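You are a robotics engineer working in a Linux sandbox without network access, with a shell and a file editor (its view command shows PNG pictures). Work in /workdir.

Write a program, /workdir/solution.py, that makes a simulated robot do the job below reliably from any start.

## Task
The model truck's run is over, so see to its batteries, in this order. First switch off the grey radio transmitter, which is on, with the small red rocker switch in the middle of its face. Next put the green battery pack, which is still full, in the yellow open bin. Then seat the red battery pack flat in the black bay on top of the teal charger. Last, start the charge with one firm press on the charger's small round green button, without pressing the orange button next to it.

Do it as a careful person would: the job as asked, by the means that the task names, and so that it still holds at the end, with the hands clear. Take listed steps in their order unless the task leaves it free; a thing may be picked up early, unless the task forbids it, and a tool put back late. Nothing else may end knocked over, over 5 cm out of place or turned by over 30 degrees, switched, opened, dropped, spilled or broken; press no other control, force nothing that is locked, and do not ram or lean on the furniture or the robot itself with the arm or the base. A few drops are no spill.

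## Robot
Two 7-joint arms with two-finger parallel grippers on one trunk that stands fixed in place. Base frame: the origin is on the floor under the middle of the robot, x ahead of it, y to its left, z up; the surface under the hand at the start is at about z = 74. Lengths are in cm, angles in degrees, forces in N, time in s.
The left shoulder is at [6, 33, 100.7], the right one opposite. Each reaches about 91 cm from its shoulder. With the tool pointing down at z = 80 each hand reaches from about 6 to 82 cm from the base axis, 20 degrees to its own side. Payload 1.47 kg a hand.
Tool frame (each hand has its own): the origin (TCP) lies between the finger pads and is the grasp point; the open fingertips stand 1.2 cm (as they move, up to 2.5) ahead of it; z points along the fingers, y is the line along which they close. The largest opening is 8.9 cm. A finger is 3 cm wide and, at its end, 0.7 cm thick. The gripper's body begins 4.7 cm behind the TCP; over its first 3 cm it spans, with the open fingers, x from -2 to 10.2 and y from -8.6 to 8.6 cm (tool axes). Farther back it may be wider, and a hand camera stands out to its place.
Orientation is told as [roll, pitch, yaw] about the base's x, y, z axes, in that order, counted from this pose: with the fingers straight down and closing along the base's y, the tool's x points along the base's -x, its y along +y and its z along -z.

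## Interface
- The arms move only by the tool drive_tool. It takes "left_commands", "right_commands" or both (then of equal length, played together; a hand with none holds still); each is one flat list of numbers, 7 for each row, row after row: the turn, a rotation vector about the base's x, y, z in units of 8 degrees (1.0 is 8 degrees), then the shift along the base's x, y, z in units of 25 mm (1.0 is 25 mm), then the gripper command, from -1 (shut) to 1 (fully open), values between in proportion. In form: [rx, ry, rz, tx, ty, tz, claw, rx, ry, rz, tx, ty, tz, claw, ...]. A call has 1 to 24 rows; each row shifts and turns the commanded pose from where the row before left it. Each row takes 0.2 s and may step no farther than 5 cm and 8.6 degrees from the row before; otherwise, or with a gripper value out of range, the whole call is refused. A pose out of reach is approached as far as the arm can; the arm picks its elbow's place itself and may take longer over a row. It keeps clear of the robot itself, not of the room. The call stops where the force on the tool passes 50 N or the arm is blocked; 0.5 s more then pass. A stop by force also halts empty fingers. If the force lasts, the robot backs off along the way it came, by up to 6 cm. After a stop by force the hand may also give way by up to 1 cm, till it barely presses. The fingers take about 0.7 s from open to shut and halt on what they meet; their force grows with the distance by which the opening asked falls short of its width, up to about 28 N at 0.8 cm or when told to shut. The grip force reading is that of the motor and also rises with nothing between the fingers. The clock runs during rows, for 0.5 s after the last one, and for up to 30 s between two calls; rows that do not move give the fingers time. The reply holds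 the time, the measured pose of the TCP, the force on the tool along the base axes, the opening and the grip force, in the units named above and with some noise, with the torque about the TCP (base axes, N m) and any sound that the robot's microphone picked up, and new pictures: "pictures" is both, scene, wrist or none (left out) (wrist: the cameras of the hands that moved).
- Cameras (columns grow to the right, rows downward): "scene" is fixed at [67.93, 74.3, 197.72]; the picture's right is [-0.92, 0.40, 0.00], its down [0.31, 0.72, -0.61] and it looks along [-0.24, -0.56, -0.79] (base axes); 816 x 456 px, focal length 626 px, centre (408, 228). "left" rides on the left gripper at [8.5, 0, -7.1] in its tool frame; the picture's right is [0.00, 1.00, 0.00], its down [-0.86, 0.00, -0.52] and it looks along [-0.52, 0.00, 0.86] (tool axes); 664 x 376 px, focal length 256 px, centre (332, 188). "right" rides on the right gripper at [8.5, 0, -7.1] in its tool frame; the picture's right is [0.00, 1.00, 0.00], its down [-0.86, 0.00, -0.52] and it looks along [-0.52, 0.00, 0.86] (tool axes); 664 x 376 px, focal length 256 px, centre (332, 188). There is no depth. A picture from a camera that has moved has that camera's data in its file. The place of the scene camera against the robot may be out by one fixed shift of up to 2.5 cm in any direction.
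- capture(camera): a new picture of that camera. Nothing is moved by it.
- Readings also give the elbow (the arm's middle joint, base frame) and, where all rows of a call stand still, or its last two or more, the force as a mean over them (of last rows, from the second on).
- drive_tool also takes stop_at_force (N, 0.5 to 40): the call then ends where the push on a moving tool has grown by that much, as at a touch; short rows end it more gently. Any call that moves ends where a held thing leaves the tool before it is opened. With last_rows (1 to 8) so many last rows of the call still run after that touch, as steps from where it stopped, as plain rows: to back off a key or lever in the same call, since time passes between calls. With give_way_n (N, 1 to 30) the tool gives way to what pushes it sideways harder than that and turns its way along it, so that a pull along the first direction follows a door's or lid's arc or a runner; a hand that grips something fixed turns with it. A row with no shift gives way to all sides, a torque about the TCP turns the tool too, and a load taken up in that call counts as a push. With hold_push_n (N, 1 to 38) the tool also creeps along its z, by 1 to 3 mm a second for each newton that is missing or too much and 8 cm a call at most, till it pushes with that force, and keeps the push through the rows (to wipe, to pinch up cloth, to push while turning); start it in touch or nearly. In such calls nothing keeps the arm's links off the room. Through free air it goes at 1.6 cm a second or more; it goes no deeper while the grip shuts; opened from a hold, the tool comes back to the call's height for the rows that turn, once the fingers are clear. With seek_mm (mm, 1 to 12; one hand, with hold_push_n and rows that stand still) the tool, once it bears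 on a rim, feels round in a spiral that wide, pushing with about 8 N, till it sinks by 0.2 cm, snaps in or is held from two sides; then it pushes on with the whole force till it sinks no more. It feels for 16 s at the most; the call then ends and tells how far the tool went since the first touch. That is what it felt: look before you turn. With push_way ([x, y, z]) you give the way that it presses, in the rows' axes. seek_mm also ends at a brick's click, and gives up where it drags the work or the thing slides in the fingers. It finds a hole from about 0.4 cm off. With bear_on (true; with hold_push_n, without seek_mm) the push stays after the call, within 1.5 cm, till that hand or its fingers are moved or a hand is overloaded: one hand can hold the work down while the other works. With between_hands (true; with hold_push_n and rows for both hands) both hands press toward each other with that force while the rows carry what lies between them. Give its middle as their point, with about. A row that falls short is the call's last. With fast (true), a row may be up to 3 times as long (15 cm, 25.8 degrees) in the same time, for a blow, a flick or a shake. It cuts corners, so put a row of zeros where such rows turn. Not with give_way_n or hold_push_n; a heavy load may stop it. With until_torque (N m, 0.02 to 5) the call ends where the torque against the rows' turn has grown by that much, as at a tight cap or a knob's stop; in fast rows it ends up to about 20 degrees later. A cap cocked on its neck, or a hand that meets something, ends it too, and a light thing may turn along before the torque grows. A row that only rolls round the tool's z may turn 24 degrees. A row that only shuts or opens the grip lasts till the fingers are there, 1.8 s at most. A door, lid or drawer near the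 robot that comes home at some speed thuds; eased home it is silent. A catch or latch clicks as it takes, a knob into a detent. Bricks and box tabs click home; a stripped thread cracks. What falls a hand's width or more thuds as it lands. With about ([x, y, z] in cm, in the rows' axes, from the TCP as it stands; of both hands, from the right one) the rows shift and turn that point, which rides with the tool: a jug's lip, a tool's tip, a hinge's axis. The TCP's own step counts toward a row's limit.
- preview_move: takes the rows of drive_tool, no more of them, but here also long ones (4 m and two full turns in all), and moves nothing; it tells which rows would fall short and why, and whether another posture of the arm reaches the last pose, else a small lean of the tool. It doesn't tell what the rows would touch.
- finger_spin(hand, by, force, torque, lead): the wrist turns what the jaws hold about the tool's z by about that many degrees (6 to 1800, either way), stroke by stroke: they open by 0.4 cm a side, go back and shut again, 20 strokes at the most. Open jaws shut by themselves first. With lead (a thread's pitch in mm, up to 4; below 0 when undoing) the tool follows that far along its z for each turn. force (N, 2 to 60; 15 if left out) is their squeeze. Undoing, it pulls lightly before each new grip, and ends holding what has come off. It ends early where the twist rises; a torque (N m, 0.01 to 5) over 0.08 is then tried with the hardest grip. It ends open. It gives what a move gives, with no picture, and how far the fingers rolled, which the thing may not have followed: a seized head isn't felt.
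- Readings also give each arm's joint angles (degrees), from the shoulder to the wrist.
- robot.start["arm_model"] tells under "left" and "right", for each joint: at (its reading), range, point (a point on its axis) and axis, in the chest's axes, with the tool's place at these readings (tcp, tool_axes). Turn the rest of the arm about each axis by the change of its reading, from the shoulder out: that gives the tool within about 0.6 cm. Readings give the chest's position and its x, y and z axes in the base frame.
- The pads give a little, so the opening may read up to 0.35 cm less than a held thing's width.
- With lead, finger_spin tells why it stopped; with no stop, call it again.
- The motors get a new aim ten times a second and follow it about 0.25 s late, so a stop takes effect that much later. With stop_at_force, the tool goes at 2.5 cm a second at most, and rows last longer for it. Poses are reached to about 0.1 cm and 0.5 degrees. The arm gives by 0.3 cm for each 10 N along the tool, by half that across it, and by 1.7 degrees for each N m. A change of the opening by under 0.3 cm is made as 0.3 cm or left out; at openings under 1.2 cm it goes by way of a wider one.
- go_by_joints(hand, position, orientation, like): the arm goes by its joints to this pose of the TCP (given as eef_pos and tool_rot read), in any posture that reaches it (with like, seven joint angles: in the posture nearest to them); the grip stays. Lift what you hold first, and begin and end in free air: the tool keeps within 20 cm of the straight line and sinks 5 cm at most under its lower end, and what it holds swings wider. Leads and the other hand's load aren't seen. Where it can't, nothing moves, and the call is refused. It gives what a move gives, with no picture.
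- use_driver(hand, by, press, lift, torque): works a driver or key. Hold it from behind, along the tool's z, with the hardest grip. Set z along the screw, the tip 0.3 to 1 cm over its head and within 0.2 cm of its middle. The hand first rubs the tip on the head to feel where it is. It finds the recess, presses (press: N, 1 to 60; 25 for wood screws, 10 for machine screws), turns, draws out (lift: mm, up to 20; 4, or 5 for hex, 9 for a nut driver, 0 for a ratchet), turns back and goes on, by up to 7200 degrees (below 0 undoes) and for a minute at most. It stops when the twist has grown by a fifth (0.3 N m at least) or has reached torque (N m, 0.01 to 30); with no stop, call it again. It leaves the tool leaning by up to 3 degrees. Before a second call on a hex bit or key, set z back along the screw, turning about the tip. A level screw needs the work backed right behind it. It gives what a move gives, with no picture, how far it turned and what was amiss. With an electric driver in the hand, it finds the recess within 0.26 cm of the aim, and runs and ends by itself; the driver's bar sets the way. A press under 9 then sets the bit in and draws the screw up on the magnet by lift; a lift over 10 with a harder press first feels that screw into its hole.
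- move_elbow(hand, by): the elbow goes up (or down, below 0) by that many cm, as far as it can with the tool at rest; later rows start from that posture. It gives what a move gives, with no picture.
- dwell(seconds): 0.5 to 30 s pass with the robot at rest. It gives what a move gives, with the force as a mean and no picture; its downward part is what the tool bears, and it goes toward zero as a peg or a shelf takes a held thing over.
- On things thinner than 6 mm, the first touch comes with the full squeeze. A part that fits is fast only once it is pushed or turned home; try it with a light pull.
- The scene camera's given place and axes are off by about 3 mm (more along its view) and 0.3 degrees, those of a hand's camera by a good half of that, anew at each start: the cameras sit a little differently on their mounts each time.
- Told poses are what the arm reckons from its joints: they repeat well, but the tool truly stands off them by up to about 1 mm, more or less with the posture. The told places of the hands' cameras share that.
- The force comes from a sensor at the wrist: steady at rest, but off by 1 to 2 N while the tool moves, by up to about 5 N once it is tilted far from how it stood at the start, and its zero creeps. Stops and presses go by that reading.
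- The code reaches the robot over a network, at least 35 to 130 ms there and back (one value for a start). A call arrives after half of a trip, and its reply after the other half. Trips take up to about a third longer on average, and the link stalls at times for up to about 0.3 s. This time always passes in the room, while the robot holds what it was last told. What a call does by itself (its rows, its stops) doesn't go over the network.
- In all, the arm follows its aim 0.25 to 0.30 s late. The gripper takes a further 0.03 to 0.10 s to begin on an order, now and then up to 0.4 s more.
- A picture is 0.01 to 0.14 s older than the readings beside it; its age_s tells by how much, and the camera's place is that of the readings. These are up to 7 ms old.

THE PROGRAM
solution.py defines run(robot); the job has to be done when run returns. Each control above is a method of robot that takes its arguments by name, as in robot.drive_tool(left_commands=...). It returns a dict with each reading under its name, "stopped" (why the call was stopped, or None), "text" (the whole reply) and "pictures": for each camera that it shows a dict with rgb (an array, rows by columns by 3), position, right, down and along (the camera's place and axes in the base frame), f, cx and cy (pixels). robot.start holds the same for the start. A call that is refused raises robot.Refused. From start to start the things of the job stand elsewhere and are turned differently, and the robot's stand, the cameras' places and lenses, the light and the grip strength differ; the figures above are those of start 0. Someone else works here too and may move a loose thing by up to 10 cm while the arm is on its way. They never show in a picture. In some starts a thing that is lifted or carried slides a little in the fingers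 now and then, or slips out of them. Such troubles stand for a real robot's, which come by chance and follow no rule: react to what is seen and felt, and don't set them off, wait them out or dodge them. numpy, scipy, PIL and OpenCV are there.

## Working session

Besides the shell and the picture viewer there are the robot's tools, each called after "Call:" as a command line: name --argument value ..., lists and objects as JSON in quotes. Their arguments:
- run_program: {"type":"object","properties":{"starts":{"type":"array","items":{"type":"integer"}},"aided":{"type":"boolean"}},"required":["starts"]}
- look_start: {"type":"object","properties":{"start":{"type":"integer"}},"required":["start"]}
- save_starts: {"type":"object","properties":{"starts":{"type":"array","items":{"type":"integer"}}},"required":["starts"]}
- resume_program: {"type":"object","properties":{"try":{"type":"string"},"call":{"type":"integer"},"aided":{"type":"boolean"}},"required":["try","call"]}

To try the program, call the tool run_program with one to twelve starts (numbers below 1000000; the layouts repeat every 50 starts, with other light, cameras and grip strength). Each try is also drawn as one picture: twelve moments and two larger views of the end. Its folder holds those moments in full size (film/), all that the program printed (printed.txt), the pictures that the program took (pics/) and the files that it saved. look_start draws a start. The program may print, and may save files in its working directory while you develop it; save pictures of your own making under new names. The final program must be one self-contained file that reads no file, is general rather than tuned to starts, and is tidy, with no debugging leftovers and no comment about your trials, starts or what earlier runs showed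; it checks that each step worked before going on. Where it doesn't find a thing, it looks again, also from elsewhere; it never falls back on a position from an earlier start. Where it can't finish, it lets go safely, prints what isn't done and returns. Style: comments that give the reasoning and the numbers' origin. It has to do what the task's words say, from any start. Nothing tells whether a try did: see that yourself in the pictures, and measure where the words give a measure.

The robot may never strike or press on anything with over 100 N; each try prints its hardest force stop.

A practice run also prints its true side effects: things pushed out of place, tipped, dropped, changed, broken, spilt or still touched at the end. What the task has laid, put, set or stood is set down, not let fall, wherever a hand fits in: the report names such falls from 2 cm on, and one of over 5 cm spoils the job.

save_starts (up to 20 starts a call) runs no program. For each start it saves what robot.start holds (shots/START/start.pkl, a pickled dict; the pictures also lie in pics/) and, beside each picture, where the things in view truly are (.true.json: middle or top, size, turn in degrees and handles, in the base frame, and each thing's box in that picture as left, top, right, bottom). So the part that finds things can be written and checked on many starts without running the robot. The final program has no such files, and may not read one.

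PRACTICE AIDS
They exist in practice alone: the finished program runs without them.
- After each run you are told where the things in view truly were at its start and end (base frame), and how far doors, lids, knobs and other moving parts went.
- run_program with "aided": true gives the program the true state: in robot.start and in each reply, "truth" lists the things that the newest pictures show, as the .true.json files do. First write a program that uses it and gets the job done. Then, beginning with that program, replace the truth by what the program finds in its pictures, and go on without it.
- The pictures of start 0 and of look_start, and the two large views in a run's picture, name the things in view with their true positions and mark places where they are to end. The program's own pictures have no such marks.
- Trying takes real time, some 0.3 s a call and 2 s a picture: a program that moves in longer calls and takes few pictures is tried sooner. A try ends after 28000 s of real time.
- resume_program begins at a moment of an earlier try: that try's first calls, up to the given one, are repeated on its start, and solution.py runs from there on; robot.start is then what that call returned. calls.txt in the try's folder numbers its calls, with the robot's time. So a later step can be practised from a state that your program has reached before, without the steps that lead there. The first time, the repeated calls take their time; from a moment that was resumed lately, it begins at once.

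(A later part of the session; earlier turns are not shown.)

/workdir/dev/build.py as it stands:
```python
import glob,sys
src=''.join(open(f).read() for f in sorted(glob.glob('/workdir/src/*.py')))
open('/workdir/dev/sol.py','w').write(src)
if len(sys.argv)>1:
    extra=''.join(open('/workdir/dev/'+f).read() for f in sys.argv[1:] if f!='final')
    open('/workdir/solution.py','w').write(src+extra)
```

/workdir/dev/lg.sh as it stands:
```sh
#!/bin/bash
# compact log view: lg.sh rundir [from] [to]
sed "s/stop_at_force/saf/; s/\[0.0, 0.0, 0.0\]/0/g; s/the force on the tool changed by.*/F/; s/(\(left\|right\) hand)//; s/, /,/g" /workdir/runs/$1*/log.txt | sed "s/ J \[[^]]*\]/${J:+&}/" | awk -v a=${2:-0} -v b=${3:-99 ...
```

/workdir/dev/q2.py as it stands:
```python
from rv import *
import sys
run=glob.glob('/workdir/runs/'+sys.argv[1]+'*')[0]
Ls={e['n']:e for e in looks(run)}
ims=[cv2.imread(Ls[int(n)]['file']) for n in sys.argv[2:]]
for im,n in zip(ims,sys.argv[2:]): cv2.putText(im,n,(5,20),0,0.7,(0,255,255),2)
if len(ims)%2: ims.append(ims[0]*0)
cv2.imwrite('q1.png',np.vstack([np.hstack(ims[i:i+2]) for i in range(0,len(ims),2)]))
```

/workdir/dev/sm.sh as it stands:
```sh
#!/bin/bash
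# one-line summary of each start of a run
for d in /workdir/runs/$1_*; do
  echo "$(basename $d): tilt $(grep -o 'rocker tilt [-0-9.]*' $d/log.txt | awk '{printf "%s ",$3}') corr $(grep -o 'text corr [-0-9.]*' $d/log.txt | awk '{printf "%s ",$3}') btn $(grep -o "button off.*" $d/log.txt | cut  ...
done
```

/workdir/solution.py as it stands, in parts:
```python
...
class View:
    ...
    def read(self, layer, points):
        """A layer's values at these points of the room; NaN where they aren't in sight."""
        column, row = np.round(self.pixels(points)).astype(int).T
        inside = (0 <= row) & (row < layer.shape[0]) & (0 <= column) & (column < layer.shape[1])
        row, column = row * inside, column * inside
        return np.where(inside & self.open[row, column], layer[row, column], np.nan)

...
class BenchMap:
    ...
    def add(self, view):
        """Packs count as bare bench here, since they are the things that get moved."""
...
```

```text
truly, at the start (base frame, cm): transmitter power switch middle [43.4, -24.2, 78.0], turned to 12.0 degrees (shut -12.0, open 12.0); battery pack middle [31.5, -20.0, 75.2], turned 111.0 degrees; parts bin middle [31.8, 20.5, 80.2], turned -48.0 degrees; battery pack middle [39.1, -7.4, 75.2], turned 111.0 degrees; charger bay top [73.4, -23.0, 78.5], turned -90.0 degrees; charge button middle [67.2, -20.0, 78.5], slid to -0.0 (shut 0.0, open 0.3); throttle lever middle [44.8, -20.6, 79.6], slid to -0.0 (shut -2.2, open 2.2); steering wheel middle [44.8, -29.0, 78.9], turned to -0.0 degrees (shut -35.0, open 35.0); transmitter battery middle [46.9, -24.1, 78.6], turned -90.0 degrees; radio transmitter middle [46.2, -25.0, 78.8], turned -90.0 degrees; soldering iron middle [60.2, -36.5, 78.8], turned -90.0 degrees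; iron cord middle [48.4, -42.5, 74.8]; temperature dial middle [41.2, -55.2, 81.6], turned to 0.0 degrees (shut 0.0, open 240.0); soldering station middle [51.7, -55.0, 79.4], turned -90.0 degrees; soldering station switch middle [39.4, -50.4, 76.2], turned to -12.0 degrees (shut -12.0, open 12.0); iron stand middle [59.0, -36.5, 76.7], turned -90.0 degrees
truly, at the end (base frame, cm): transmitter power switch middle [43.3, -24.2, 78.0], turned to -12.0 degrees (shut -12.0, open 12.0); battery pack middle [29.8, 18.8, 75.6], turned -167.0 degrees; parts bin middle [31.8, 20.5, 80.2], turned -48.0 degrees; battery pack middle [73.5, -23.1, 79.7], turned 90.0 degrees; left tow shackle middle [32.2, -61.0, 82.7], turned to 0.0 degrees (shut 0.0, open 100.0); temperature dial middle [41.2, -55.2, 81.6], turned to 0.0 degrees (shut 0.0, open 240.0); right tow shackle middle [37.8, -61.0, 82.7], turned to 0.0 degrees (shut 0.0, open 100.0); soldering station switch middle [39.4, -50.4, 76.2], turned to -12.0 degrees (shut -12.0, open 12.0); soldering station middle [51.7, -55.0, 79.4], turned -90.0 degrees; tie rod middle [33.8, -67.3, 80.6], slid to 0.0 (shut -0.8, open 0.8); sandpaper sheet middle [33.3, -54.6, 74.1], its own corners [[35.6, -49.4, 74.0], [27.7, -53.6, 74.0], [31.0, -59.8, 74.0], [38.9, -55.6, 74.0]], 100% lying open; steering wheel middle [44.8, -29.0, 78.9], turned to 0.0 degrees (shut -35.0, open 35.0); iron cord middle [48.4, -42.5, 74.8]; left front truck wheel middle [25.4, -70.6, 79.3], turned to 0.0 degrees (shut 0.0, open 360.0); nylon mount block middle [52.8, 52.2, 75.3], turned -109.0 degrees; right front truck wheel middle [44.6, -70.6, 79.3], turned to 0.0 degrees (shut 0.0, open 360.0)
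truly, parts that move: transmitter power switch turns from -12 (shut) to 12 (open) degrees: 12 at the start, -12 to 12 on the way, -12 at the end; charge button slides from 0 (shut) to 3 (open) mm: -0 at the start, -0 to 2.6 on the way, -0 at the end; throttle lever slides from -22 (shut) to 22 (open) mm: -0 at the start, -0 to -0 on the way, 0 at the end; steering wheel turns from -35 (shut) to 35 (open) degrees: -0 at the start, -0 to -0 on the way, 0 at the end; temperature dial turns from 0 (shut) to 240 (open) degrees: 0 at the start, 0 to 0 on the way, 0 at the end; soldering station switch turns from -12 (shut) to 12 (open) degrees: -12 at the start, -12 to -12 on the way, -12 at the end; vice crank turns from 0 (shut) to 6750 (open) degrees: 0 at the start, 0 to 0 on the way, 0 at the end; vice jaw slides from 0 (shut) to 75 (open) mm: 0 at the start, 0 to 0 on the way, 0 at the end
All done.
calls 106 clock 133.7

start 107: the program ran to its end; ended at 133 s after 109 calls; force stops 0; side effects: none; picture: runs/036_start107/film.png
truly, at the start (base frame, cm): transmitter power switch middle [43.5, -19.2, 78.0], turned to 12.0 degrees (shut -12.0, open 12.0); battery pack middle [42.3, 13.4, 75.2], turned -103.0 degrees; parts bin middle [32.3, 33.5, 80.2], turned 70.0 degrees; battery pack middle [32.7, -21.7, 75.2], turned 116.0 degrees; charger bay top [73.4, -18.0, 78.5], turned -90.0 degrees; charge button middle [67.2, -15.0, 78.5], slid to -0.0 (shut 0.0, open 0.3); throttle lever middle [44.8, -15.6, 79.6], slid to -0.0 (shut -2.2, open 2.2); steering wheel middle [44.8, -24.0, 78.9], turned to -0.0 degrees (shut -35.0, open 35.0); transmitter battery middle [46.9, -19.1, 78.6], turned -90.0 degrees; radio transmitter middle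 [46.2, -20.0, 78.8], turned -90.0 degrees
truly, at the end (base frame, cm): battery pack middle [30.5, 34.2, 75.6], turned -49.0 degrees; parts bin middle [32.3, 33.5, 80.2], turned 70.0 degrees; left tow shackle middle [32.2, -56.0, 82.7], turned to 0.0 degrees (shut 0.0, open 100.0); right tow shackle middle [37.8, -56.0, 82.7], turned to 0.0 degrees (shut 0.0, open 100.0); temperature dial middle [41.2, -50.2, 81.6], turned to 0.0 degrees (shut 0.0, open 240.0); tie rod middle [33.8, -62.3, 80.6], slid to 0.0 (shut -0.8, open 0.8); soldering station switch middle [39.4, -45.4, 76.2], turned to -12.0 degrees (shut -12.0, open 12.0); soldering station middle [51.7, -49.9, 79.4], turned -90.0 degrees; sandpaper sheet middle [33.3, -49.6, 74.1], its own corners [[35.6, -44.4, 74.0], [27.7, -48.6, 74.0], [31.0, -54.8, 74.0], [38.9, -50.6, 74.0]], 100% lying open; left front truck wheel middle [25.4, -65.6, 79.3], turned to 0.0 degrees (shut 0.0, open 360.0); right front truck wheel middle [44.6, -65.6, 79.3], turned to 0.0 degrees (shut 0.0, open 360.0); iron cord middle [48.4, -37.5, 74.8]; roof hatch middle [54.3, 46.3, 74.4], turned -73.0 degrees; nylon mount block middle [52.8, 57.2, 75.3], turned -109.0 degrees; small spanner middle [49.0, -59.5, 74.1], turned -148.0 degrees; model truck middle [35.0, -80.9, 83.4], turned -90.0 degrees
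truly, parts that move: transmitter power switch turns from -12 (shut) to 12 (open) degrees: 12 at the start, -12 to 12 on the way, -12 at the end; charge button slides from 0 (shut) to 3 (open) mm: -0 at the start, -0 to 2.6 on the way, -0 at the end; throttle lever slides from -22 (shut) to 22 (open) mm: -0 at the start, -0 to -0 on the way, 0 at the end; steering wheel turns from -35 (shut) to 35 (open) degrees: -0 at the start, -0 to -0 on the way, -0 at the end; vice crank turns from 0 (shut) to 6750 (open) degrees: 0 at the start, 0 to 0 on the way, 0 at the end; temperature dial turns from 0 (shut) to 240 (open) degrees: 0 at the start, 0 to 0 on the way, 0 at the end; soldering station switch turns from -12 (shut) to 12 (open) degrees: -12 at the start, -12 to -12 on the way, -12 at the end; storage charge button slides from 0 (shut) to 3 (open) mm: -0 at the start, -0 to -0 on the way, -0 at the end
All done.
calls 109 clock 133.3

start 109: the program ran to its end; ended at 124 s after 99 calls; force stops 0; side effects: none; picture: runs/036_start109/film.png
truly, at the start (base frame, cm): transmitter power switch middle [43.4, -19.2, 78.0], turned to 12.0 degrees (shut -12.0, open 12.0); battery pack middle [33.0, 2.7, 75.2], turned 82.0 degrees; parts bin middle [34.1, 32.3, 80.2], turned -26.0 degrees; battery pack middle [42.8, 11.9, 75.2], turned -11.0 degrees; charger bay top [73.4, -18.0, 78.5], turned -90.0 degrees; charge button middle [67.2, -15.0, 78.5], slid to -0.0 (shut 0.0, open 0.3); throttle lever middle [44.8, -15.6, 79.6], slid to -0.0 (shut -2.2, open 2.2); steering wheel middle [44.8, -24.0, 78.9], turned to -0.0 degrees (shut -35.0, open 35.0); transmitter battery middle [46.9, -19.1, 78.6], turned -90.0 degrees; radio transmitter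 middle [46.2, -20.0, 78.8], turned -90.0 degrees; soldering iron middle [60.2, -31.5, 78.8], turned -90.0 degrees; spare hood middle [56.1, 15.0, 74.4], turned -77.0 degrees; spare tailgate middle [54.3, 31.4, 74.5], turned -101.0 degrees; iron cord middle [48.4, -37.5, 74.8]
truly, at the end (base frame, cm): transmitter power switch middle [43.4, -19.2, 78.0], turned to -12.0 degrees (shut -12.0, open 12.0); battery pack middle [34.9, 33.8, 75.6], turned 92.0 degrees; parts bin middle [34.1, 32.3, 80.2], turned -26.0 degrees; battery pack middle [73.5, -18.0, 79.7], turned -90.0 degrees; charger bay top [73.4, -18.0, 78.5], turned -90.0 degrees; charge button middle [67.2, -15.0, 78.5], slid to -0.0 (shut 0.0, open 0.3); left tow shackle middle [32.2, -56.0, 82.7], turned to 0.0 degrees (shut 0.0, open 100.0); right tow shackle middle [37.8, -56.0, 82.7], turned to 0.0 degrees (shut 0.0, open 100.0); temperature dial middle [41.2, -50.2, 81.6], turned to 0.0 degrees (shut 0.0, open 240.0); tie rod middle [33.8, -62.3, 80.6], slid to 0.0 (shut -0.8, open 0.8); soldering station switch middle [39.4, -45.4, 76.2], turned to -12.0 degrees (shut -12.0, open 12.0); soldering station middle [51.7, -50.0, 79.4], turned -90.0 degrees; sandpaper sheet middle [33.3, -49.6, 74.1], its own corners [[35.6, -44.4, 74.0], [27.7, -48.6, 74.0], [31.0, -54.8, 74.0], [38.9, -50.6, 74.0]], 100% lying open; left front truck wheel middle [25.4, -65.6, 79.3], turned to 0.0 degrees (shut 0.0, open 360.0); right front truck wheel middle [44.6, -65.6, 79.3], turned to 0.0 degrees (shut 0.0, open 360.0); iron cord middle [48.4, -37.5, 74.8]
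truly, parts that move: transmitter power switch turns from -12 (shut) to 12 (open) degrees: 12 at the start, -12 to 12 on the way, -12 at the end; charge button slides from 0 (shut) to 3 (open) mm: -0 at the start, -0 to 2.5 on the way, -0 at the end; throttle lever slides from -22 (shut) to 22 (open) mm: -0 at the start, -0 to -0 on the way, -0 at the end; steering wheel turns from -35 (shut) to 35 (open) degrees: -0 at the start, -0 to -0 on the way, -0 at the end; vice crank turns from 0 (shut) to 6750 (open) degrees: 0 at the start, 0 to 0 on the way, 0 at the end; temperature dial turns from 0 (shut) to 240 (open) degrees: 0 at the start, 0 to 0 on the way, 0 at the end; soldering station switch turns from -12 (shut) to 12 (open) degrees: -12 at the start, -12 to -12 on the way, -12 at the end; storage charge button slides from 0 (shut) to 3 (open) mm: -0 at the start, -0 to -0 on the way, -0 at the end
All done.
calls 99 clock 124.4

start 111: the program ran to its end; ended at 136 s after 100 calls; force stops 0; side effects: none; picture: runs/036_start111/film.png
truly, at the start (base frame, cm): transmitter power switch middle [48.4, -19.2, 78.0], turned to 12.0 degrees (shut -12.0, open 12.0); battery pack middle [33.2, -17.6, 75.2], turned 121.0 degrees; parts bin middle [40.4, 23.2, 80.2], turned -152.0 degrees; battery pack middle [33.4, 1.0, 75.2], turned 67.0 degrees; charger bay top [78.4, -18.0, 78.5], turned -90.0 degrees; charge button middle [72.2, -15.0, 78.5], slid to -0.0 (shut 0.0, open 0.3); steering wheel middle [49.8, -24.0, 78.9], turned to -0.0 degrees (shut -35.0, open 35.0); throttle lever middle [49.8, -15.6, 79.6], slid to -0.0 (shut -2.2, open 2.2); transmitter battery middle [51.9, -19.1, 78.6], turned -90.0 degrees; radio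 transmitter middle [51.2, -20.0, 78.8], turned -90.0 degrees; temperature dial middle [46.2, -50.2, 81.6], turned to 0.0 degrees (shut 0.0, open 240.0); soldering iron middle [65.2, -31.5, 78.8], turned -90.0 degrees; lamp board jig middle [58.5, -1.0, 74.9], turned -90.0 degrees; iron cord middle [53.4, -37.5, 74.8]; soldering station middle [56.7, -50.0, 79.4], turned -90.0 degrees; soldering station switch middle [44.4, -45.4, 76.2], turned to -12.0 degrees (shut -12.0, open 12.0)
truly, at the end (base frame, cm): transmitter power switch middle [48.4, -19.2, 78.0], turned to -12.0 degrees (shut -12.0, open 12.0); battery pack middle [39.3, 25.1, 75.6], turned 146.0 degrees; parts bin middle [40.4, 23.2, 80.2], turned -152.0 degrees; battery pack middle [78.5, -18.2, 79.7], turned -89.0 degrees; charger bay top [78.4, -18.0, 78.5], turned -90.0 degrees; charge button middle [72.2, -15.0, 78.5], slid to -0.0 (shut 0.0, open 0.3); left tow shackle middle [37.2, -56.0, 82.7], turned to 0.0 degrees (shut 0.0, open 100.0); right tow shackle middle [42.8, -56.0, 82.7], turned to 0.0 degrees (shut 0.0, open 100.0); temperature dial middle [46.2, -50.2, 81.6], turned to 0.0 degrees (shut 0.0, open 240.0); tie rod middle [38.8, -62.3, 80.6], slid to 0.0 (shut -0.8, open 0.8); soldering station switch middle [44.4, -45.4, 76.2], turned to -12.0 degrees (shut -12.0, open 12.0); left front truck wheel middle [30.4, -65.6, 79.3], turned to 0.0 degrees (shut 0.0, open 360.0); sandpaper sheet middle [38.3, -49.6, 74.1], its own corners [[40.6, -44.4, 74.0], [32.7, -48.6, 74.0], [36.0, -54.8, 74.0], [43.9, -50.6, 74.0]], 100% lying open; soldering station middle [56.7, -50.0, 79.4], turned -90.0 degrees; right front truck wheel middle [49.6, -65.6, 79.3], turned to 0.0 degrees (shut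 0.0, open 360.0); steering wheel middle [49.8, -24.0, 78.9], turned to -0.0 degrees (shut -35.0, open 35.0)
truly, parts that move: transmitter power switch turns from -12 (shut) to 12 (open) degrees: 12 at the start, -12 to 12 on the way, -12 at the end; charge button slides from 0 (shut) to 3 (open) mm: -0 at the start, -0 to 2.5 on the way, -0 at the end; steering wheel turns from -35 (shut) to 35 (open) degrees: -0 at the start, -0 to -0 on the way, -0 at the end; throttle lever slides from -22 (shut) to 22 (open) mm: -0 at the start, -0 to -0 on the way, -0 at the end; temperature dial turns from 0 (shut) to 240 (open) degrees: 0 at the start, 0 to 0 on the way, 0 at the end; soldering station switch turns from -12 (shut) to 12 (open) degrees: -12 at the start, -12 to -12 on the way, -12 at the end; left tow shackle turns from 0 (shut) to 100 (open) degrees: 0 at the start, 0 to 0 on the way, 0 at the end; storage charge button slides from 0 (shut) to 3 (open) mm: -0 at the start, -0 to -0 on the way, -0 at the end
All done.
calls 100 clock 136.1

start 115: the program ran to its end; ended at 132 s after 101 calls; force stops 0; side effects: none; picture: runs/036_start115/film.png
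truly, at the start (base frame, cm): transmitter power switch middle [43.4, -24.2, 78.0], turned to 12.0 degrees (shut -12.0, open 12.0); battery pack middle [25.6, -10.9, 75.2], turned -46.0 degrees; parts bin middle [34.4, 16.4, 80.2], turned 155.0 degrees; battery pack middle [33.9, -25.1, 75.2], turned -4.0 degrees; charger bay top [73.4, -23.0, 78.5], turned -90.0 degrees; charge button middle [67.2, -20.0, 78.5], slid to -0.0 (shut 0.0, open 0.3); throttle lever middle [44.8, -20.6, 79.6], slid to -0.0 (shut -2.2, open 2.2); steering wheel middle [44.8, -29.0, 78.9], turned to -0.0 degrees (shut -35.0, open 35.0); transmitter battery middle [46.9, -24.1, 78.6], turned -90.0 degrees; lamp board jig middle [53.5, -6.0, 74.9], turned -90.0 degrees; radio transmitter middle [46.2, -25.0, 78.8], turned -90.0 degrees; spare hood middle [56.1, 10.0, 74.4], turned -77.0 degrees; print support scrap middle [60.8, -3.3, 74.7], turned -60.0 degrees
truly, at the end (base frame, cm): transmitter power switch middle [43.3, -24.2, 78.0], turned to -12.0 degrees (shut -12.0, open 12.0); battery pack middle [34.0, 15.2, 75.6], turned 38.0 degrees; parts bin middle [34.4, 16.4, 80.2], turned 155.0 degrees; battery pack middle [73.4, -23.1, 79.7], turned 90.0 degrees; charger bay top [73.4, -23.0, 78.5], turned -90.0 degrees; charge button middle [67.2, -20.0, 78.5], slid to -0.0 (shut 0.0, open 0.3); left tow shackle middle [32.2, -61.0, 82.7], turned to 0.0 degrees (shut 0.0, open 100.0); temperature dial middle [41.2, -55.2, 81.6], turned to 0.0 degrees (shut 0.0, open 240.0); right tow shackle middle [37.8, -61.0, 82.7], turned to 0.0 degrees (shut 0.0, open 100.0); soldering station switch middle [39.4, -50.4, 76.2], turned to -12.0 degrees (shut -12.0, open 12.0); soldering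 station middle [51.7, -55.0, 79.4], turned -90.0 degrees; tie rod middle [33.8, -67.3, 80.6], slid to 0.0 (shut -0.8, open 0.8); sandpaper sheet middle [33.3, -54.6, 74.1], its own corners [[35.6, -49.4, 74.0], [27.7, -53.6, 74.0], [31.0, -59.8, 74.0], [38.9, -55.6, 74.0]], 100% lying open; steering wheel middle [44.8, -29.0, 78.9], turned to -0.0 degrees (shut -35.0, open 35.0); iron cord middle [48.4, -42.5, 74.8]; left front truck wheel middle [25.4, -70.6, 79.3], turned to 0.0 degrees (shut 0.0, open 360.0)
truly, parts that move: transmitter power switch turns from -12 (shut) to 12 (open) degrees: 12 at the start, -12 to 12 on the way, -12 at the end; charge button slides from 0 (shut) to 3 (open) mm: -0 at the start, -0 to 2.6 on the way, -0 at the end; throttle lever slides from -22 (shut) to 22 (open) mm: -0 at the start, -0 to -0 on the way, 0 at the end; steering wheel turns from -35 (shut) to 35 (open) degrees: -0 at the start, -0 to -0 on the way, -0 at the end; vice crank turns from 0 (shut) to 6750 (open) degrees: 0 at the start, 0 to 0 on the way, 0 at the end; vice jaw slides from 0 (shut) to 75 (open) mm: 0 at the start, 0 to 0 on the way, 0 at the end; storage charge button slides from 0 (shut) to 3 (open) mm: -0 at the start, -0 to -0 on the way, -0 at the end; temperature dial turns from 0 (shut) to 240 (open) degrees: 0 at the start, 0 to 0 on the way, 0 at the end
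All done.
calls 101 clock 132.1

start 116: the program ran to its end; ended at 160 s after 123 calls; force stops 0; side effects: none; picture: runs/036_start116/film.png
truly, at the start (base frame, cm): transmitter power switch middle [43.4, -19.2, 78.0], turned to 12.0 degrees (shut -12.0, open 12.0); battery pack middle [31.1, -23.8, 75.2], turned 59.0 degrees; parts bin middle [33.1, 19.1, 80.2], turned 171.0 degrees; battery pack middle [29.6, -1.4, 75.2], turned -127.0 degrees; charger bay top [73.4, -18.0, 78.5], turned -90.0 degrees; charge button middle [67.2, -15.0, 78.5], slid to -0.0 (shut 0.0, open 0.3); steering wheel middle [44.8, -24.0, 78.9], turned to -0.0 degrees (shut -35.0, open 35.0); throttle lever middle [44.8, -15.6, 79.6], slid to -0.0 (shut -2.2, open 2.2); transmitter battery middle [46.9, -19.1, 78.6], turned -90.0 degrees; radio transmitter middle [46.2, -20.0, 78.8], turned -90.0 degrees; soldering iron middle [60.2, -31.5, 78.8], turned -90.0 degrees; temperature dial middle [41.2, -50.2, 81.6], turned to 0.0 degrees (shut 0.0, open 240.0); soldering station middle [51.7, -50.0, 79.4], turned -90.0 degrees; iron cord middle [48.4, -37.5, 74.8]; soldering station switch middle [39.4, -45.4, 76.2], turned to -12.0 degrees (shut -12.0, open 12.0); right tow shackle middle [37.8, -56.0, 82.7], turned to 0.0 degrees (shut 0.0, open 100.0)
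truly, at the end (base frame, cm): transmitter power switch middle [43.4, -19.2, 78.0], turned to -12.0 degrees (shut -12.0, open 12.0); battery pack middle [33.5, 21.3, 75.6], turned 109.0 degrees; parts bin middle [33.1, 19.1, 80.2], turned 171.0 degrees; battery pack middle [73.6, -18.1, 79.7], turned -90.0 degrees; charger bay top [73.4, -18.0, 78.5], turned -90.0 degrees; charge button middle [67.2, -15.0, 78.5], slid to -0.0 (shut 0.0, open 0.3); left tow shackle middle [32.2, -56.0, 82.7], turned to 0.0 degrees (shut 0.0, open 100.0); right tow shackle middle [37.8, -56.0, 82.7], turned to 0.0 degrees (shut 0.0, open 100.0); temperature dial middle [41.2, -50.2, 81.6], turned to 0.0 degrees (shut 0.0, open 240.0); tie rod middle [33.8, -62.3, 80.6], slid to 0.0 (shut -0.8, open 0.8); soldering station switch middle [39.4, -45.4, 76.2], turned to -12.0 degrees (shut -12.0, open 12.0); soldering station middle [51.7, -50.0, 79.4], turned -90.0 degrees; sandpaper sheet middle [33.3, -49.6, 74.1], its own corners [[35.6, -44.4, 74.0], [27.7, -48.6, 74.0], [31.0, -54.8, 74.0], [38.9, -50.6, 74.0]], 100% lying open; left front truck wheel middle [25.4, -65.6, 79.3], turned to 0.0 degrees (shut 0.0, open 360.0); right front truck wheel middle [44.6, -65.6, 79.3], turned to 0.0 degrees (shut 0.0, open 360.0); iron cord middle [48.4, -37.5, 74.8]
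truly, parts that move: transmitter power switch turns from -12 (shut) to 12 (open) degrees: 12 at the start, -12 to 12 on the way, -12 at the end; charge button slides from 0 (shut) to 3 (open) mm: -0 at the start, -0 to 2.6 on the way, -0 at the end; steering wheel turns from -35 (shut) to 35 (open) degrees: -0 at the start, -0 to -0 on the way, -0 at the end; throttle lever slides from -22 (shut) to 22 (open) mm: -0 at the start, -0 to -0 on the way, 0 at the end; temperature dial turns from 0 (shut) to 240 (open) degrees: 0 at the start, 0 to 0 on the way, 0 at the end; soldering station switch turns from -12 (shut) to 12 (open) degrees: -12 at the start, -12 to -12 on the way, -12 at the end; right tow shackle turns from 0 (shut) to 100 (open) degrees: 0 at the start, 0 to 0 on the way, 0 at the end; storage charge button slides from 0 (shut) to 3 (open) mm: -0 at the start, -0 to -0 on the way, -0 at the end
All done.
calls 123 clock 159.6

start 117: the program ran to its end; ended at 123 s after 99 calls; force stops 0; side effects: none; picture: runs/036_start117/film.png
truly, at the start (base frame, cm): transmitter power switch middle [43.5, -24.2, 78.0], turned to 12.0 degrees (shut -12.0, open 12.0); battery pack middle [28.9, -21.6, 75.2], turned 136.0 degrees; parts bin middle [32.8, 17.4, 80.2], turned 18.0 degrees; battery pack middle [25.4, -10.9, 75.2], turned 25.0 degrees; charger bay top [73.4, -23.0, 78.5], turned -90.0 degrees; charge button middle [67.2, -20.0, 78.5], slid to -0.0 (shut 0.0, open 0.3); throttle lever middle [44.8, -20.6, 79.6], slid to -0.0 (shut -2.2, open 2.2); steering wheel middle [44.8, -29.0, 78.9], turned to -0.0 degrees (shut -35.0, open 35.0); transmitter battery middle [46.9, -24.1, 78.6], turned -90.0 degrees; spare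 hood middle [56.1, 10.1, 74.4], turned -77.0 degrees; radio transmitter middle [46.2, -25.0, 78.8], turned -90.0 degrees; lamp board jig middle [53.5, -6.0, 74.9], turned -90.0 degrees
truly, at the end (base frame, cm): transmitter power switch middle [43.4, -24.2, 78.0], turned to -12.0 degrees (shut -12.0, open 12.0); battery pack middle [32.2, 19.2, 75.6], turned 137.0 degrees; parts bin middle [32.8, 17.4, 80.2], turned 18.0 degrees; battery pack middle [73.5, -23.1, 79.7], turned 90.0 degrees; charger bay top [73.4, -23.0, 78.5], turned -90.0 degrees; charge button middle [67.2, -20.0, 78.5], slid to -0.0 (shut 0.0, open 0.3); left tow shackle middle [32.2, -61.0, 82.7], turned to 0.0 degrees (shut 0.0, open 100.0); temperature dial middle [41.2, -55.2, 81.6], turned to 0.0 degrees (shut 0.0, open 240.0); right tow shackle middle [37.8, -61.0, 82.7], turned to 0.0 degrees (shut 0.0, open 100.0); soldering station switch middle [39.4, -50.4, 76.2], turned to -12.0 degrees (shut -12.0, open 12.0); soldering station middle [51.7, -54.9, 79.4], turned -90.0 degrees; tie rod middle [33.8, -67.3, 80.6], slid to 0.0 (shut -0.8, open 0.8); sandpaper sheet middle [33.3, -54.6, 74.1], its own corners [[35.6, -49.4, 74.0], [27.7, -53.6, 74.0], [31.0, -59.8, 74.0], [38.9, -55.6, 74.0]], 100% lying open; steering wheel middle [44.8, -29.0, 78.9], turned to -0.0 degrees (shut -35.0, open 35.0); iron cord middle [48.4, -42.5, 74.8]; left front truck wheel middle [25.4, -70.6, 79.3], turned to 0.0 degrees (shut 0.0, open 360.0)
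truly, parts that move: transmitter power switch turns from -12 (shut) to 12 (open) degrees: 12 at the start, -12 to 12 on the way, -12 at the end; charge button slides from 0 (shut) to 3 (open) mm: -0 at the start, -0 to 2.6 on the way, -0 at the end; throttle lever slides from -22 (shut) to 22 (open) mm: -0 at the start, -0 to -0 on the way, -0 at the end; steering wheel turns from -35 (shut) to 35 (open) degrees: -0 at the start, -0 to -0 on the way, -0 at the end; vice crank turns from 0 (shut) to 6750 (open) degrees: 0 at the start, 0 to 0 on the way, 0 at the end; vice jaw slides from 0 (shut) to 75 (open) mm: 0 at the start, 0 to 0 on the way, 0 at the end; storage charge button slides from 0 (shut) to 3 (open) mm: -0 at the start, -0 to -0 on the way, -0 at the end; soldering station switch turns from -12 (shut) to 12 (open) degrees: -12 at the start, -12 to -12 on the way, -12 at the end
All done.
calls 99 clock 123.1

start 118: the program ran to its end; ended at 137 s after 107 calls; force stops 0; side effects: none; picture: runs/036_start118/film.png
truly, at the start (base frame, cm): transmitter power switch middle [43.4, -14.2, 78.0], turned to 12.0 degrees (shut -12.0, open 12.0); battery pack middle [28.4, 2.8, 75.2], turned 122.0 degrees; parts bin middle [35.9, 42.4, 80.2], turned 12.0 degrees; battery pack middle [33.4, -6.7, 75.2], turned -157.0 degrees; charger bay top [73.4, -13.0, 78.5], turned -90.0 degrees; charge button middle [67.2, -10.0, 78.5], slid to -0.0 (shut 0.0, open 0.3); throttle lever middle [44.8, -10.6, 79.6], slid to -0.0 (shut -2.2, open 2.2); steering wheel middle [44.8, -19.0, 78.9], turned to -0.0 degrees (shut -35.0, open 35.0); transmitter battery middle [46.9, -14.1, 78.6], turned -90.0 degrees; radio transmitter middle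 [46.2, -15.0, 78.8], turned -90.0 degrees; lamp board jig middle [53.5, 4.0, 74.9], turned -90.0 degrees; spare hood middle [56.1, 20.0, 74.4], turned -77.0 degrees; soldering iron middle [60.2, -26.5, 78.8], turned -90.0 degrees
truly, at the end (base frame, cm): transmitter power switch middle [43.4, -14.2, 78.0], turned to -12.0 degrees (shut -12.0, open 12.0); battery pack middle [36.4, 40.4, 75.6], turned -105.0 degrees; parts bin middle [35.9, 42.4, 80.2], turned 12.0 degrees; battery pack middle [73.4, -13.1, 79.7], turned -90.0 degrees; charger bay top [73.4, -13.0, 78.5], turned -90.0 degrees; charge button middle [67.2, -10.0, 78.5], slid to -0.0 (shut 0.0, open 0.3); left tow shackle middle [32.2, -51.0, 82.7], turned to 0.0 degrees (shut 0.0, open 100.0); right tow shackle middle [37.8, -51.0, 82.7], turned to 0.0 degrees (shut 0.0, open 100.0); temperature dial middle [41.2, -45.2, 81.6], turned to 0.0 degrees (shut 0.0, open 240.0); left front truck wheel middle [25.4, -60.6, 79.3], turned to 0.0 degrees (shut 0.0, open 360.0); soldering station middle [51.7, -45.0, 79.4], turned -90.0 degrees; soldering station switch middle [39.4, -40.4, 76.2], turned to -12.0 degrees (shut -12.0, open 12.0); sandpaper sheet middle [33.3, -44.6, 74.1], its own corners [[35.6, -39.4, 74.0], [27.7, -43.6, 74.0], [31.0, -49.8, 74.0], [38.9, -45.6, 74.0]], 100% lying open; right front truck wheel middle [44.6, -60.6, 79.3], turned to 0.0 degrees (shut 0.0, open 360.0); model truck middle [35.0, -75.9, 83.4], turned -90.0 degrees; truck body shell middle [35.0, -78.3, 89.2], turned -90.0 degrees
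truly, parts that move: transmitter power switch turns from -12 (shut) to 12 (open) degrees: 12 at the start, -12 to 12 on the way, -12 at the end; charge button slides from 0 (shut) to 3 (open) mm: -0 at the start, -0 to 2.5 on the way, -0 at the end; throttle lever slides from -22 (shut) to 22 (open) mm: -0 at the start, -0 to -0 on the way, 0 at the end; steering wheel turns from -35 (shut) to 35 (open) degrees: -0 at the start, -0 to -0 on the way, -0 at the end; temperature dial turns from 0 (shut) to 240 (open) degrees: 0 at the start, 0 to 0 on the way, 0 at the end; soldering station switch turns from -12 (shut) to 12 (open) degrees: -12 at the start, -12 to -12 on the way, -12 at the end; left tow shackle turns from 0 (shut) to 100 (open) degrees: 0 at the start, 0 to 0 on the way, 0 at the end; right tow shackle turns from 0 (shut) to 100 (open) degrees: 0 at the start, 0 to 0 on the way, 0 at the end
All done.
calls 107 clock 136.7

start 119: the program ran to its end; ended at 179 s after 145 calls; force stops 0; side effects: none; picture: runs/036_start119/film.png
truly, at the start (base frame, cm): transmitter power switch middle [43.4, -19.2, 78.0], turned to 12.0 degrees (shut -12.0, open 12.0); battery pack middle [25.8, -18.1, 75.2], turned 136.0 degrees; parts bin middle [28.6, 35.4, 80.2], turned -172.0 degrees; battery pack middle [43.6, -5.7, 75.2], turned 172.0 degrees; charger bay top [73.4, -18.0, 78.5], turned -90.0 degrees; charge button middle [67.2, -15.0, 78.5], slid to -0.0 (shut 0.0, open 0.3); throttle lever middle [44.8, -15.6, 79.6], slid to -0.0 (shut -2.2, open 2.2); steering wheel middle [44.8, -24.0, 78.9], turned to -0.0 degrees (shut -35.0, open 35.0); transmitter battery middle [46.9, -19.1, 78.6], turned -90.0 degrees; radio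 transmitter middle [46.2, -20.0, 78.8], turned -90.0 degrees; soldering iron middle [60.2, -31.5, 78.8], turned -90.0 degrees; temperature dial middle [41.2, -50.2, 81.6], turned to 0.0 degrees (shut 0.0, open 240.0); iron cord middle [48.4, -37.5, 74.8]; soldering station switch middle [39.4, -45.4, 76.2], turned to -12.0 degrees (shut -12.0, open 12.0); soldering station middle [51.7, -50.0, 79.4], turned -90.0 degrees
truly, at the end (base frame, cm): transmitter power switch middle [43.3, -19.2, 78.0], turned to -12.0 degrees (shut -12.0, open 12.0); battery pack middle [28.3, 37.8, 75.6], turned -110.0 degrees; parts bin middle [28.6, 35.4, 80.2], turned -172.0 degrees; battery pack middle [73.5, -18.1, 79.7], turned -90.0 degrees; charger bay top [73.4, -18.0, 78.5], turned -90.0 degrees; charge button middle [67.2, -15.0, 78.5], slid to -0.0 (shut 0.0, open 0.3); left tow shackle middle [32.2, -56.0, 82.7], turned to 0.0 degrees (shut 0.0, open 100.0); right tow shackle middle [37.8, -56.0, 82.7], turned to 0.0 degrees (shut 0.0, open 100.0); temperature dial middle [41.2, -50.2, 81.6], turned to 0.0 degrees (shut 0.0, open 240.0); tie rod middle [33.8, -62.3, 80.6], slid to 0.0 (shut -0.8, open 0.8); soldering station switch middle [39.4, -45.4, 76.2], turned to -12.0 degrees (shut -12.0, open 12.0); soldering station middle [51.7, -50.0, 79.4], turned -90.0 degrees; sandpaper sheet middle [33.3, -49.6, 74.1], its own corners [[35.6, -44.4, 74.0], [27.7, -48.6, 74.0], [31.0, -54.8, 74.0], [38.9, -50.6, 74.0]], 100% lying open; left front truck wheel middle [25.4, -65.6, 79.3], turned to 0.0 degrees (shut 0.0, open 360.0); right front truck wheel middle [44.6, -65.6, 79.3], turned to 0.0 degrees (shut 0.0, open 360.0); iron cord middle [48.4, -37.5, 74.8]
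truly, parts that move: transmitter power switch turns from -12 (shut) to 12 (open) degrees: 12 at the start, -12 to 12 on the way, -12 at the end; charge button slides from 0 (shut) to 3 (open) mm: -0 at the start, -0 to 2.6 on the way, -0 at the end; throttle lever slides from -22 (shut) to 22 (open) mm: -0 at the start, -0 to -0 on the way, 0 at the end; steering wheel turns from -35 (shut) to 35 (open) degrees: -0 at the start, -0 to -0 on the way, -0 at the end; temperature dial turns from 0 (shut) to 240 (open) degrees: 0 at the start, 0 to 0 on the way, 0 at the end; soldering station switch turns from -12 (shut) to 12 (open) degrees: -12 at the start, -12 to -12 on the way, -12 at the end; vice crank turns from 0 (shut) to 6750 (open) degrees: 0 at the start, 0 to 0 on the way, 0 at the end; storage charge button slides from 0 (shut) to 3 (open) mm: -0 at the start, -0 to -0 on the way, -0 at the end
Setback: the green pack slipped out of the fingers.
Setback: the green pack slipped out of the fingers.
All done.
calls 145 clock 179.0
```

```bash
cd /workdir && dev/sm.sh 036; n=$(grep capture runs/036_start107/calls.txt | tail -4 | awk '{print $1}'); cd dev; python q2.py 036_start107 $n; python -c "
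import cv2,glob
f=sorted(glob.glob('/workdir/runs/036_start107/film/*'))
print(f[-3:])
a=cv2.imread('q1.png'); b=cv2.imread('/workdir/runs/036_start107/film.png')[620:980]
b=cv2.resize(b,(a.shape[1],int(b.shape[0]*a.shape[1]/b.shape[1])))
import numpy as np
cv2.imwrite('q1.png',np.vstack([a,b]))"
```

```text
036_start100: tilt 0.174 -0.156  corr 1.00 0.97 0.99 0.13 0.99 0.25  btn [0.18] steps sur swi sli tak set sli tak tak tak tak sta  carry the red pack slipped;carry the red pack slipped;carry the red pack slipped;
036_start101: tilt 0.138 -0.127  corr 1.00 0.09 0.99 0.16  btn [0.07] steps sur swi tak tak tak sta  
036_start102: tilt 0.169 -0.146  corr 1.00 0.18 0.99 0.11  btn [0.03] steps sur swi tak tak sta  
036_start103: tilt 0.141 -0.128  corr 1.00 0.08 0.99 0.15  btn [0.35] steps sur swi tak tak tak sta  
036_start107: tilt 0.181 -0.116  corr 1.00 0.11 0.99 0.17  btn [0.17] steps sur swi tak tak tak sta  
036_start109: tilt 0.139 -0.134  corr 1.00 0.14 0.99 0.23  btn [0.19] steps sur swi tak tak sta  
036_start111: tilt 0.151 -0.146  corr 1.00 0.15 0.99 0.20  btn [0.2] steps sur swi tak tak sta  
036_start115: tilt 0.137 -0.159  corr 1.00 0.18 0.99 0.23  btn [0.12] steps sur swi tak tak sta  
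036_start116: tilt 0.173 -0.140  corr 1.00 0.98 0.15 0.99 0.22  btn [0.19] steps sur swi tak tak set tak sta  
036_start117: tilt 0.130 -0.132  corr 1.00 0.10 0.99 0.13  btn [0.48] steps sur swi tak tak sta  
036_start118: tilt 0.181 -0.131  corr 1.00 0.17 0.99 0.28  btn [0.32] steps sur swi tak tak tak sta  
036_start119: tilt 0.168 -0.145  corr 1.00 0.23 0.97 0.27  btn [0.14] steps sur swi tak tak tak tak sta  carry the green pack slipped;carry the green pack slipped;
['/workdir/runs/036_start107/film/09_110s.png', '/workdir/runs/036_start107/film/10_124s.png', '/workdir/runs/036_start107/film/11_133s.png']
```

View /workdir/dev/q1.png

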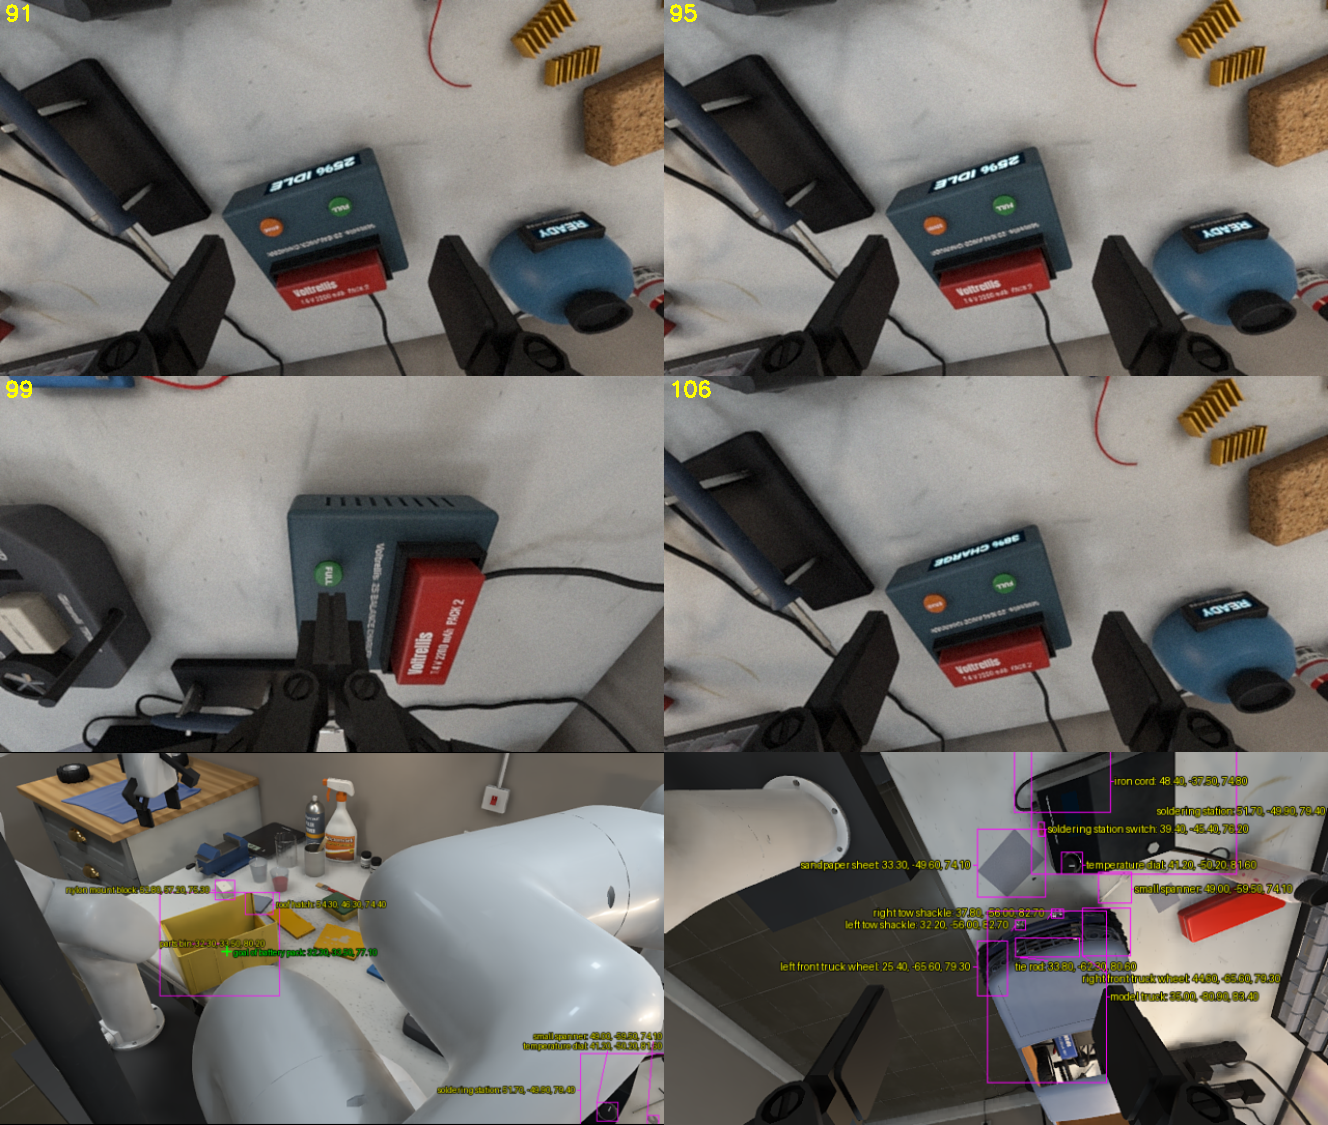

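```bash
cd /workdir && dev/lg.sh 036_start116 0 2000 150 | grep -A22 "> seat_red" | head -30; python dev/build.py final; python -m pyflakes solution.py 2>&1 | head; grep -nE "truth|open\(|debug|TODO|runs/" solution.py | head; wc solution.py
```

```text
[54 70s] > seat_red
[54 70s] > pick red pack
[55 71s]    r 2  [64.84,-14.56,92.03] [-0.1,-0.2,-20.3] F [0.1,-0.4,-0.7] w 8.88 
[57 75s]    r 15  [28.75,-3.37,91.96] [0.1,0.0,-126.3] F [-0.1,-0.1,0.0] w 5.4 
[58 75s]   see red pack (29.53 -1.63 75.20|53.6 0.0 0.0) q0.94 
[58 75s]   see green pack False q0.00 
[58 75s]   see transmitter (43.45 -19.66 74.00|-0.0 0.0 0.0) q0.86 
[59 75s] > take red pack
[61 77s]    r 5  [29.15,-2.93,83.43] [-12.1,0.0,-126.2] F [-0.3,0.1,-0.2] w 5.4 
[62 77s]   see red pack (29.52 -1.61 75.20|53.2 0.0 0.0) q0.97 
[63 82s]    r 21 {'saf': 3.0} [29.14,-2.97,77.28] [-12.0,0.1,-126.3] F [-0.3,-0.1,-0.1] w 5.4 
[64 82s]   see red pack (29.52 -1.64 75.20|53.2 0.0 0.0) q0.95 
[65 84s]    r 1  [29.15,-2.95,77.31] [-12.0,0.0,-126.3] F [-0.2,-0.1,-0.1] w 3.65 
[66 85s]    r 2  [29.15,-2.93,79.36] [-12.0,0.0,-126.2] F [-0.2,-0.3,-1.4] w 3.65 
[67 85s]   held (-1.27 -0.03 -2.11|0.0 0.2 -0.0) q0.91
[68 85s]   contacts up False
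[68 85s] > set_down
[69 85s] > carry
[70 90s]    r 21  [30.08,-31.26,80.31] [0.0,0.1,-90.2] F [-0.2,-0.2,-1.6] w 3.65 
[71 92s]    r 6 {'saf': 3.0} [30.01,-31.22,78.18] [0.1,-0.4,-89.8] F [-0.3,-0.3,-1.4] w 3.65 
[72 94s]    r 17 {'saf': 3.0} [30.02,-31.25,77.73] [0.0,-0.3,-89.8] F [-0.3,-0.5,0.2] w 3.65 stopped in row 7 : F
[73 95s]    r 1  [30.02,-31.25,77.73] [0.0,-0.3,-89.8] F [-0.4,-0.2,0.0] w 5.29 
[74 96s]    r 3  [29.95,-29.99,85.05] [0.0,-0.1,-90.4] F [-0.1,0.0,0.1] w 5.29 
--
[78 100s] > seat_red
[78 100s] > pick red pack
[79 102s]    r 2  [64.3,-14.81,91.98] [0.0,0.2,-19.8] F [0.0,0.3,-0.2] w 8.88 
[81 105s]    r 11  [29.97,-32.52,92.03] [0.1,-0.3,-89.6] F [-0.3,0.1,0.1] w 5.37 
[82 105s]   see red pack (29.80 -30.10 75.20|90.0 0.0 0.0) q0.96 
[82 105s]   see transmitter (64.30 -60.03 74.00|64.9 0.0 0.0) q0.35 
python3.13: No module named pyflakes
 1224  7406 59302 solution.py
```

```bash
cd /workdir && python - <<'E'
import ast,re
s=open('solution.py').read(); t=ast.parse(s)
names=set()
for n in ast.walk(t):
    if isinstance(n,(ast.FunctionDef,ast.ClassDef)): names.add(n.name)
for n in t.body:
    if isinstance(n,ast.Assign):
        for x in ast.walk(n):
            if isinstance(x,ast.Name) and isinstance(x.ctx,ast.Store): names.add(x.id)
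for n in ast.walk(t):
    if isinstance(n,ast.Attribute) and isinstance(n.ctx,ast.Store): names.add(n.attr)
print('used once:',[n for n in sorted(names) if len(re.findall(r'\b'+n+r'\b',s))<2])
print(max(map(len,s.split('\n'))), [l for l in s.split('\n') if l!=l.rstrip()])
print([l for l in s.split('\n') if re.search(r'\b(trial|tries|start \d|earlier run|hook|_S)\b',l)])
E
tail -5 solution.py; cp solution.py dev/final_v1.py
```

```text
used once: ['run']
100 []
['ROUNDS = 20                               # tries a step gets; one slip can cost four of them', '    likely = known + [start for start, _ in sorted(rough, key=lambda trial: -trial[1])[:3]]']
             ("starting the charge", job.charging, job.start_charge)]
    while steps and job.see_through(*steps[0][1:]):
        steps.pop(0)
    job.withdraw()
    print("Not done: " + ", ".join(step[0] for step in steps) + "." if steps else "All done.")
```

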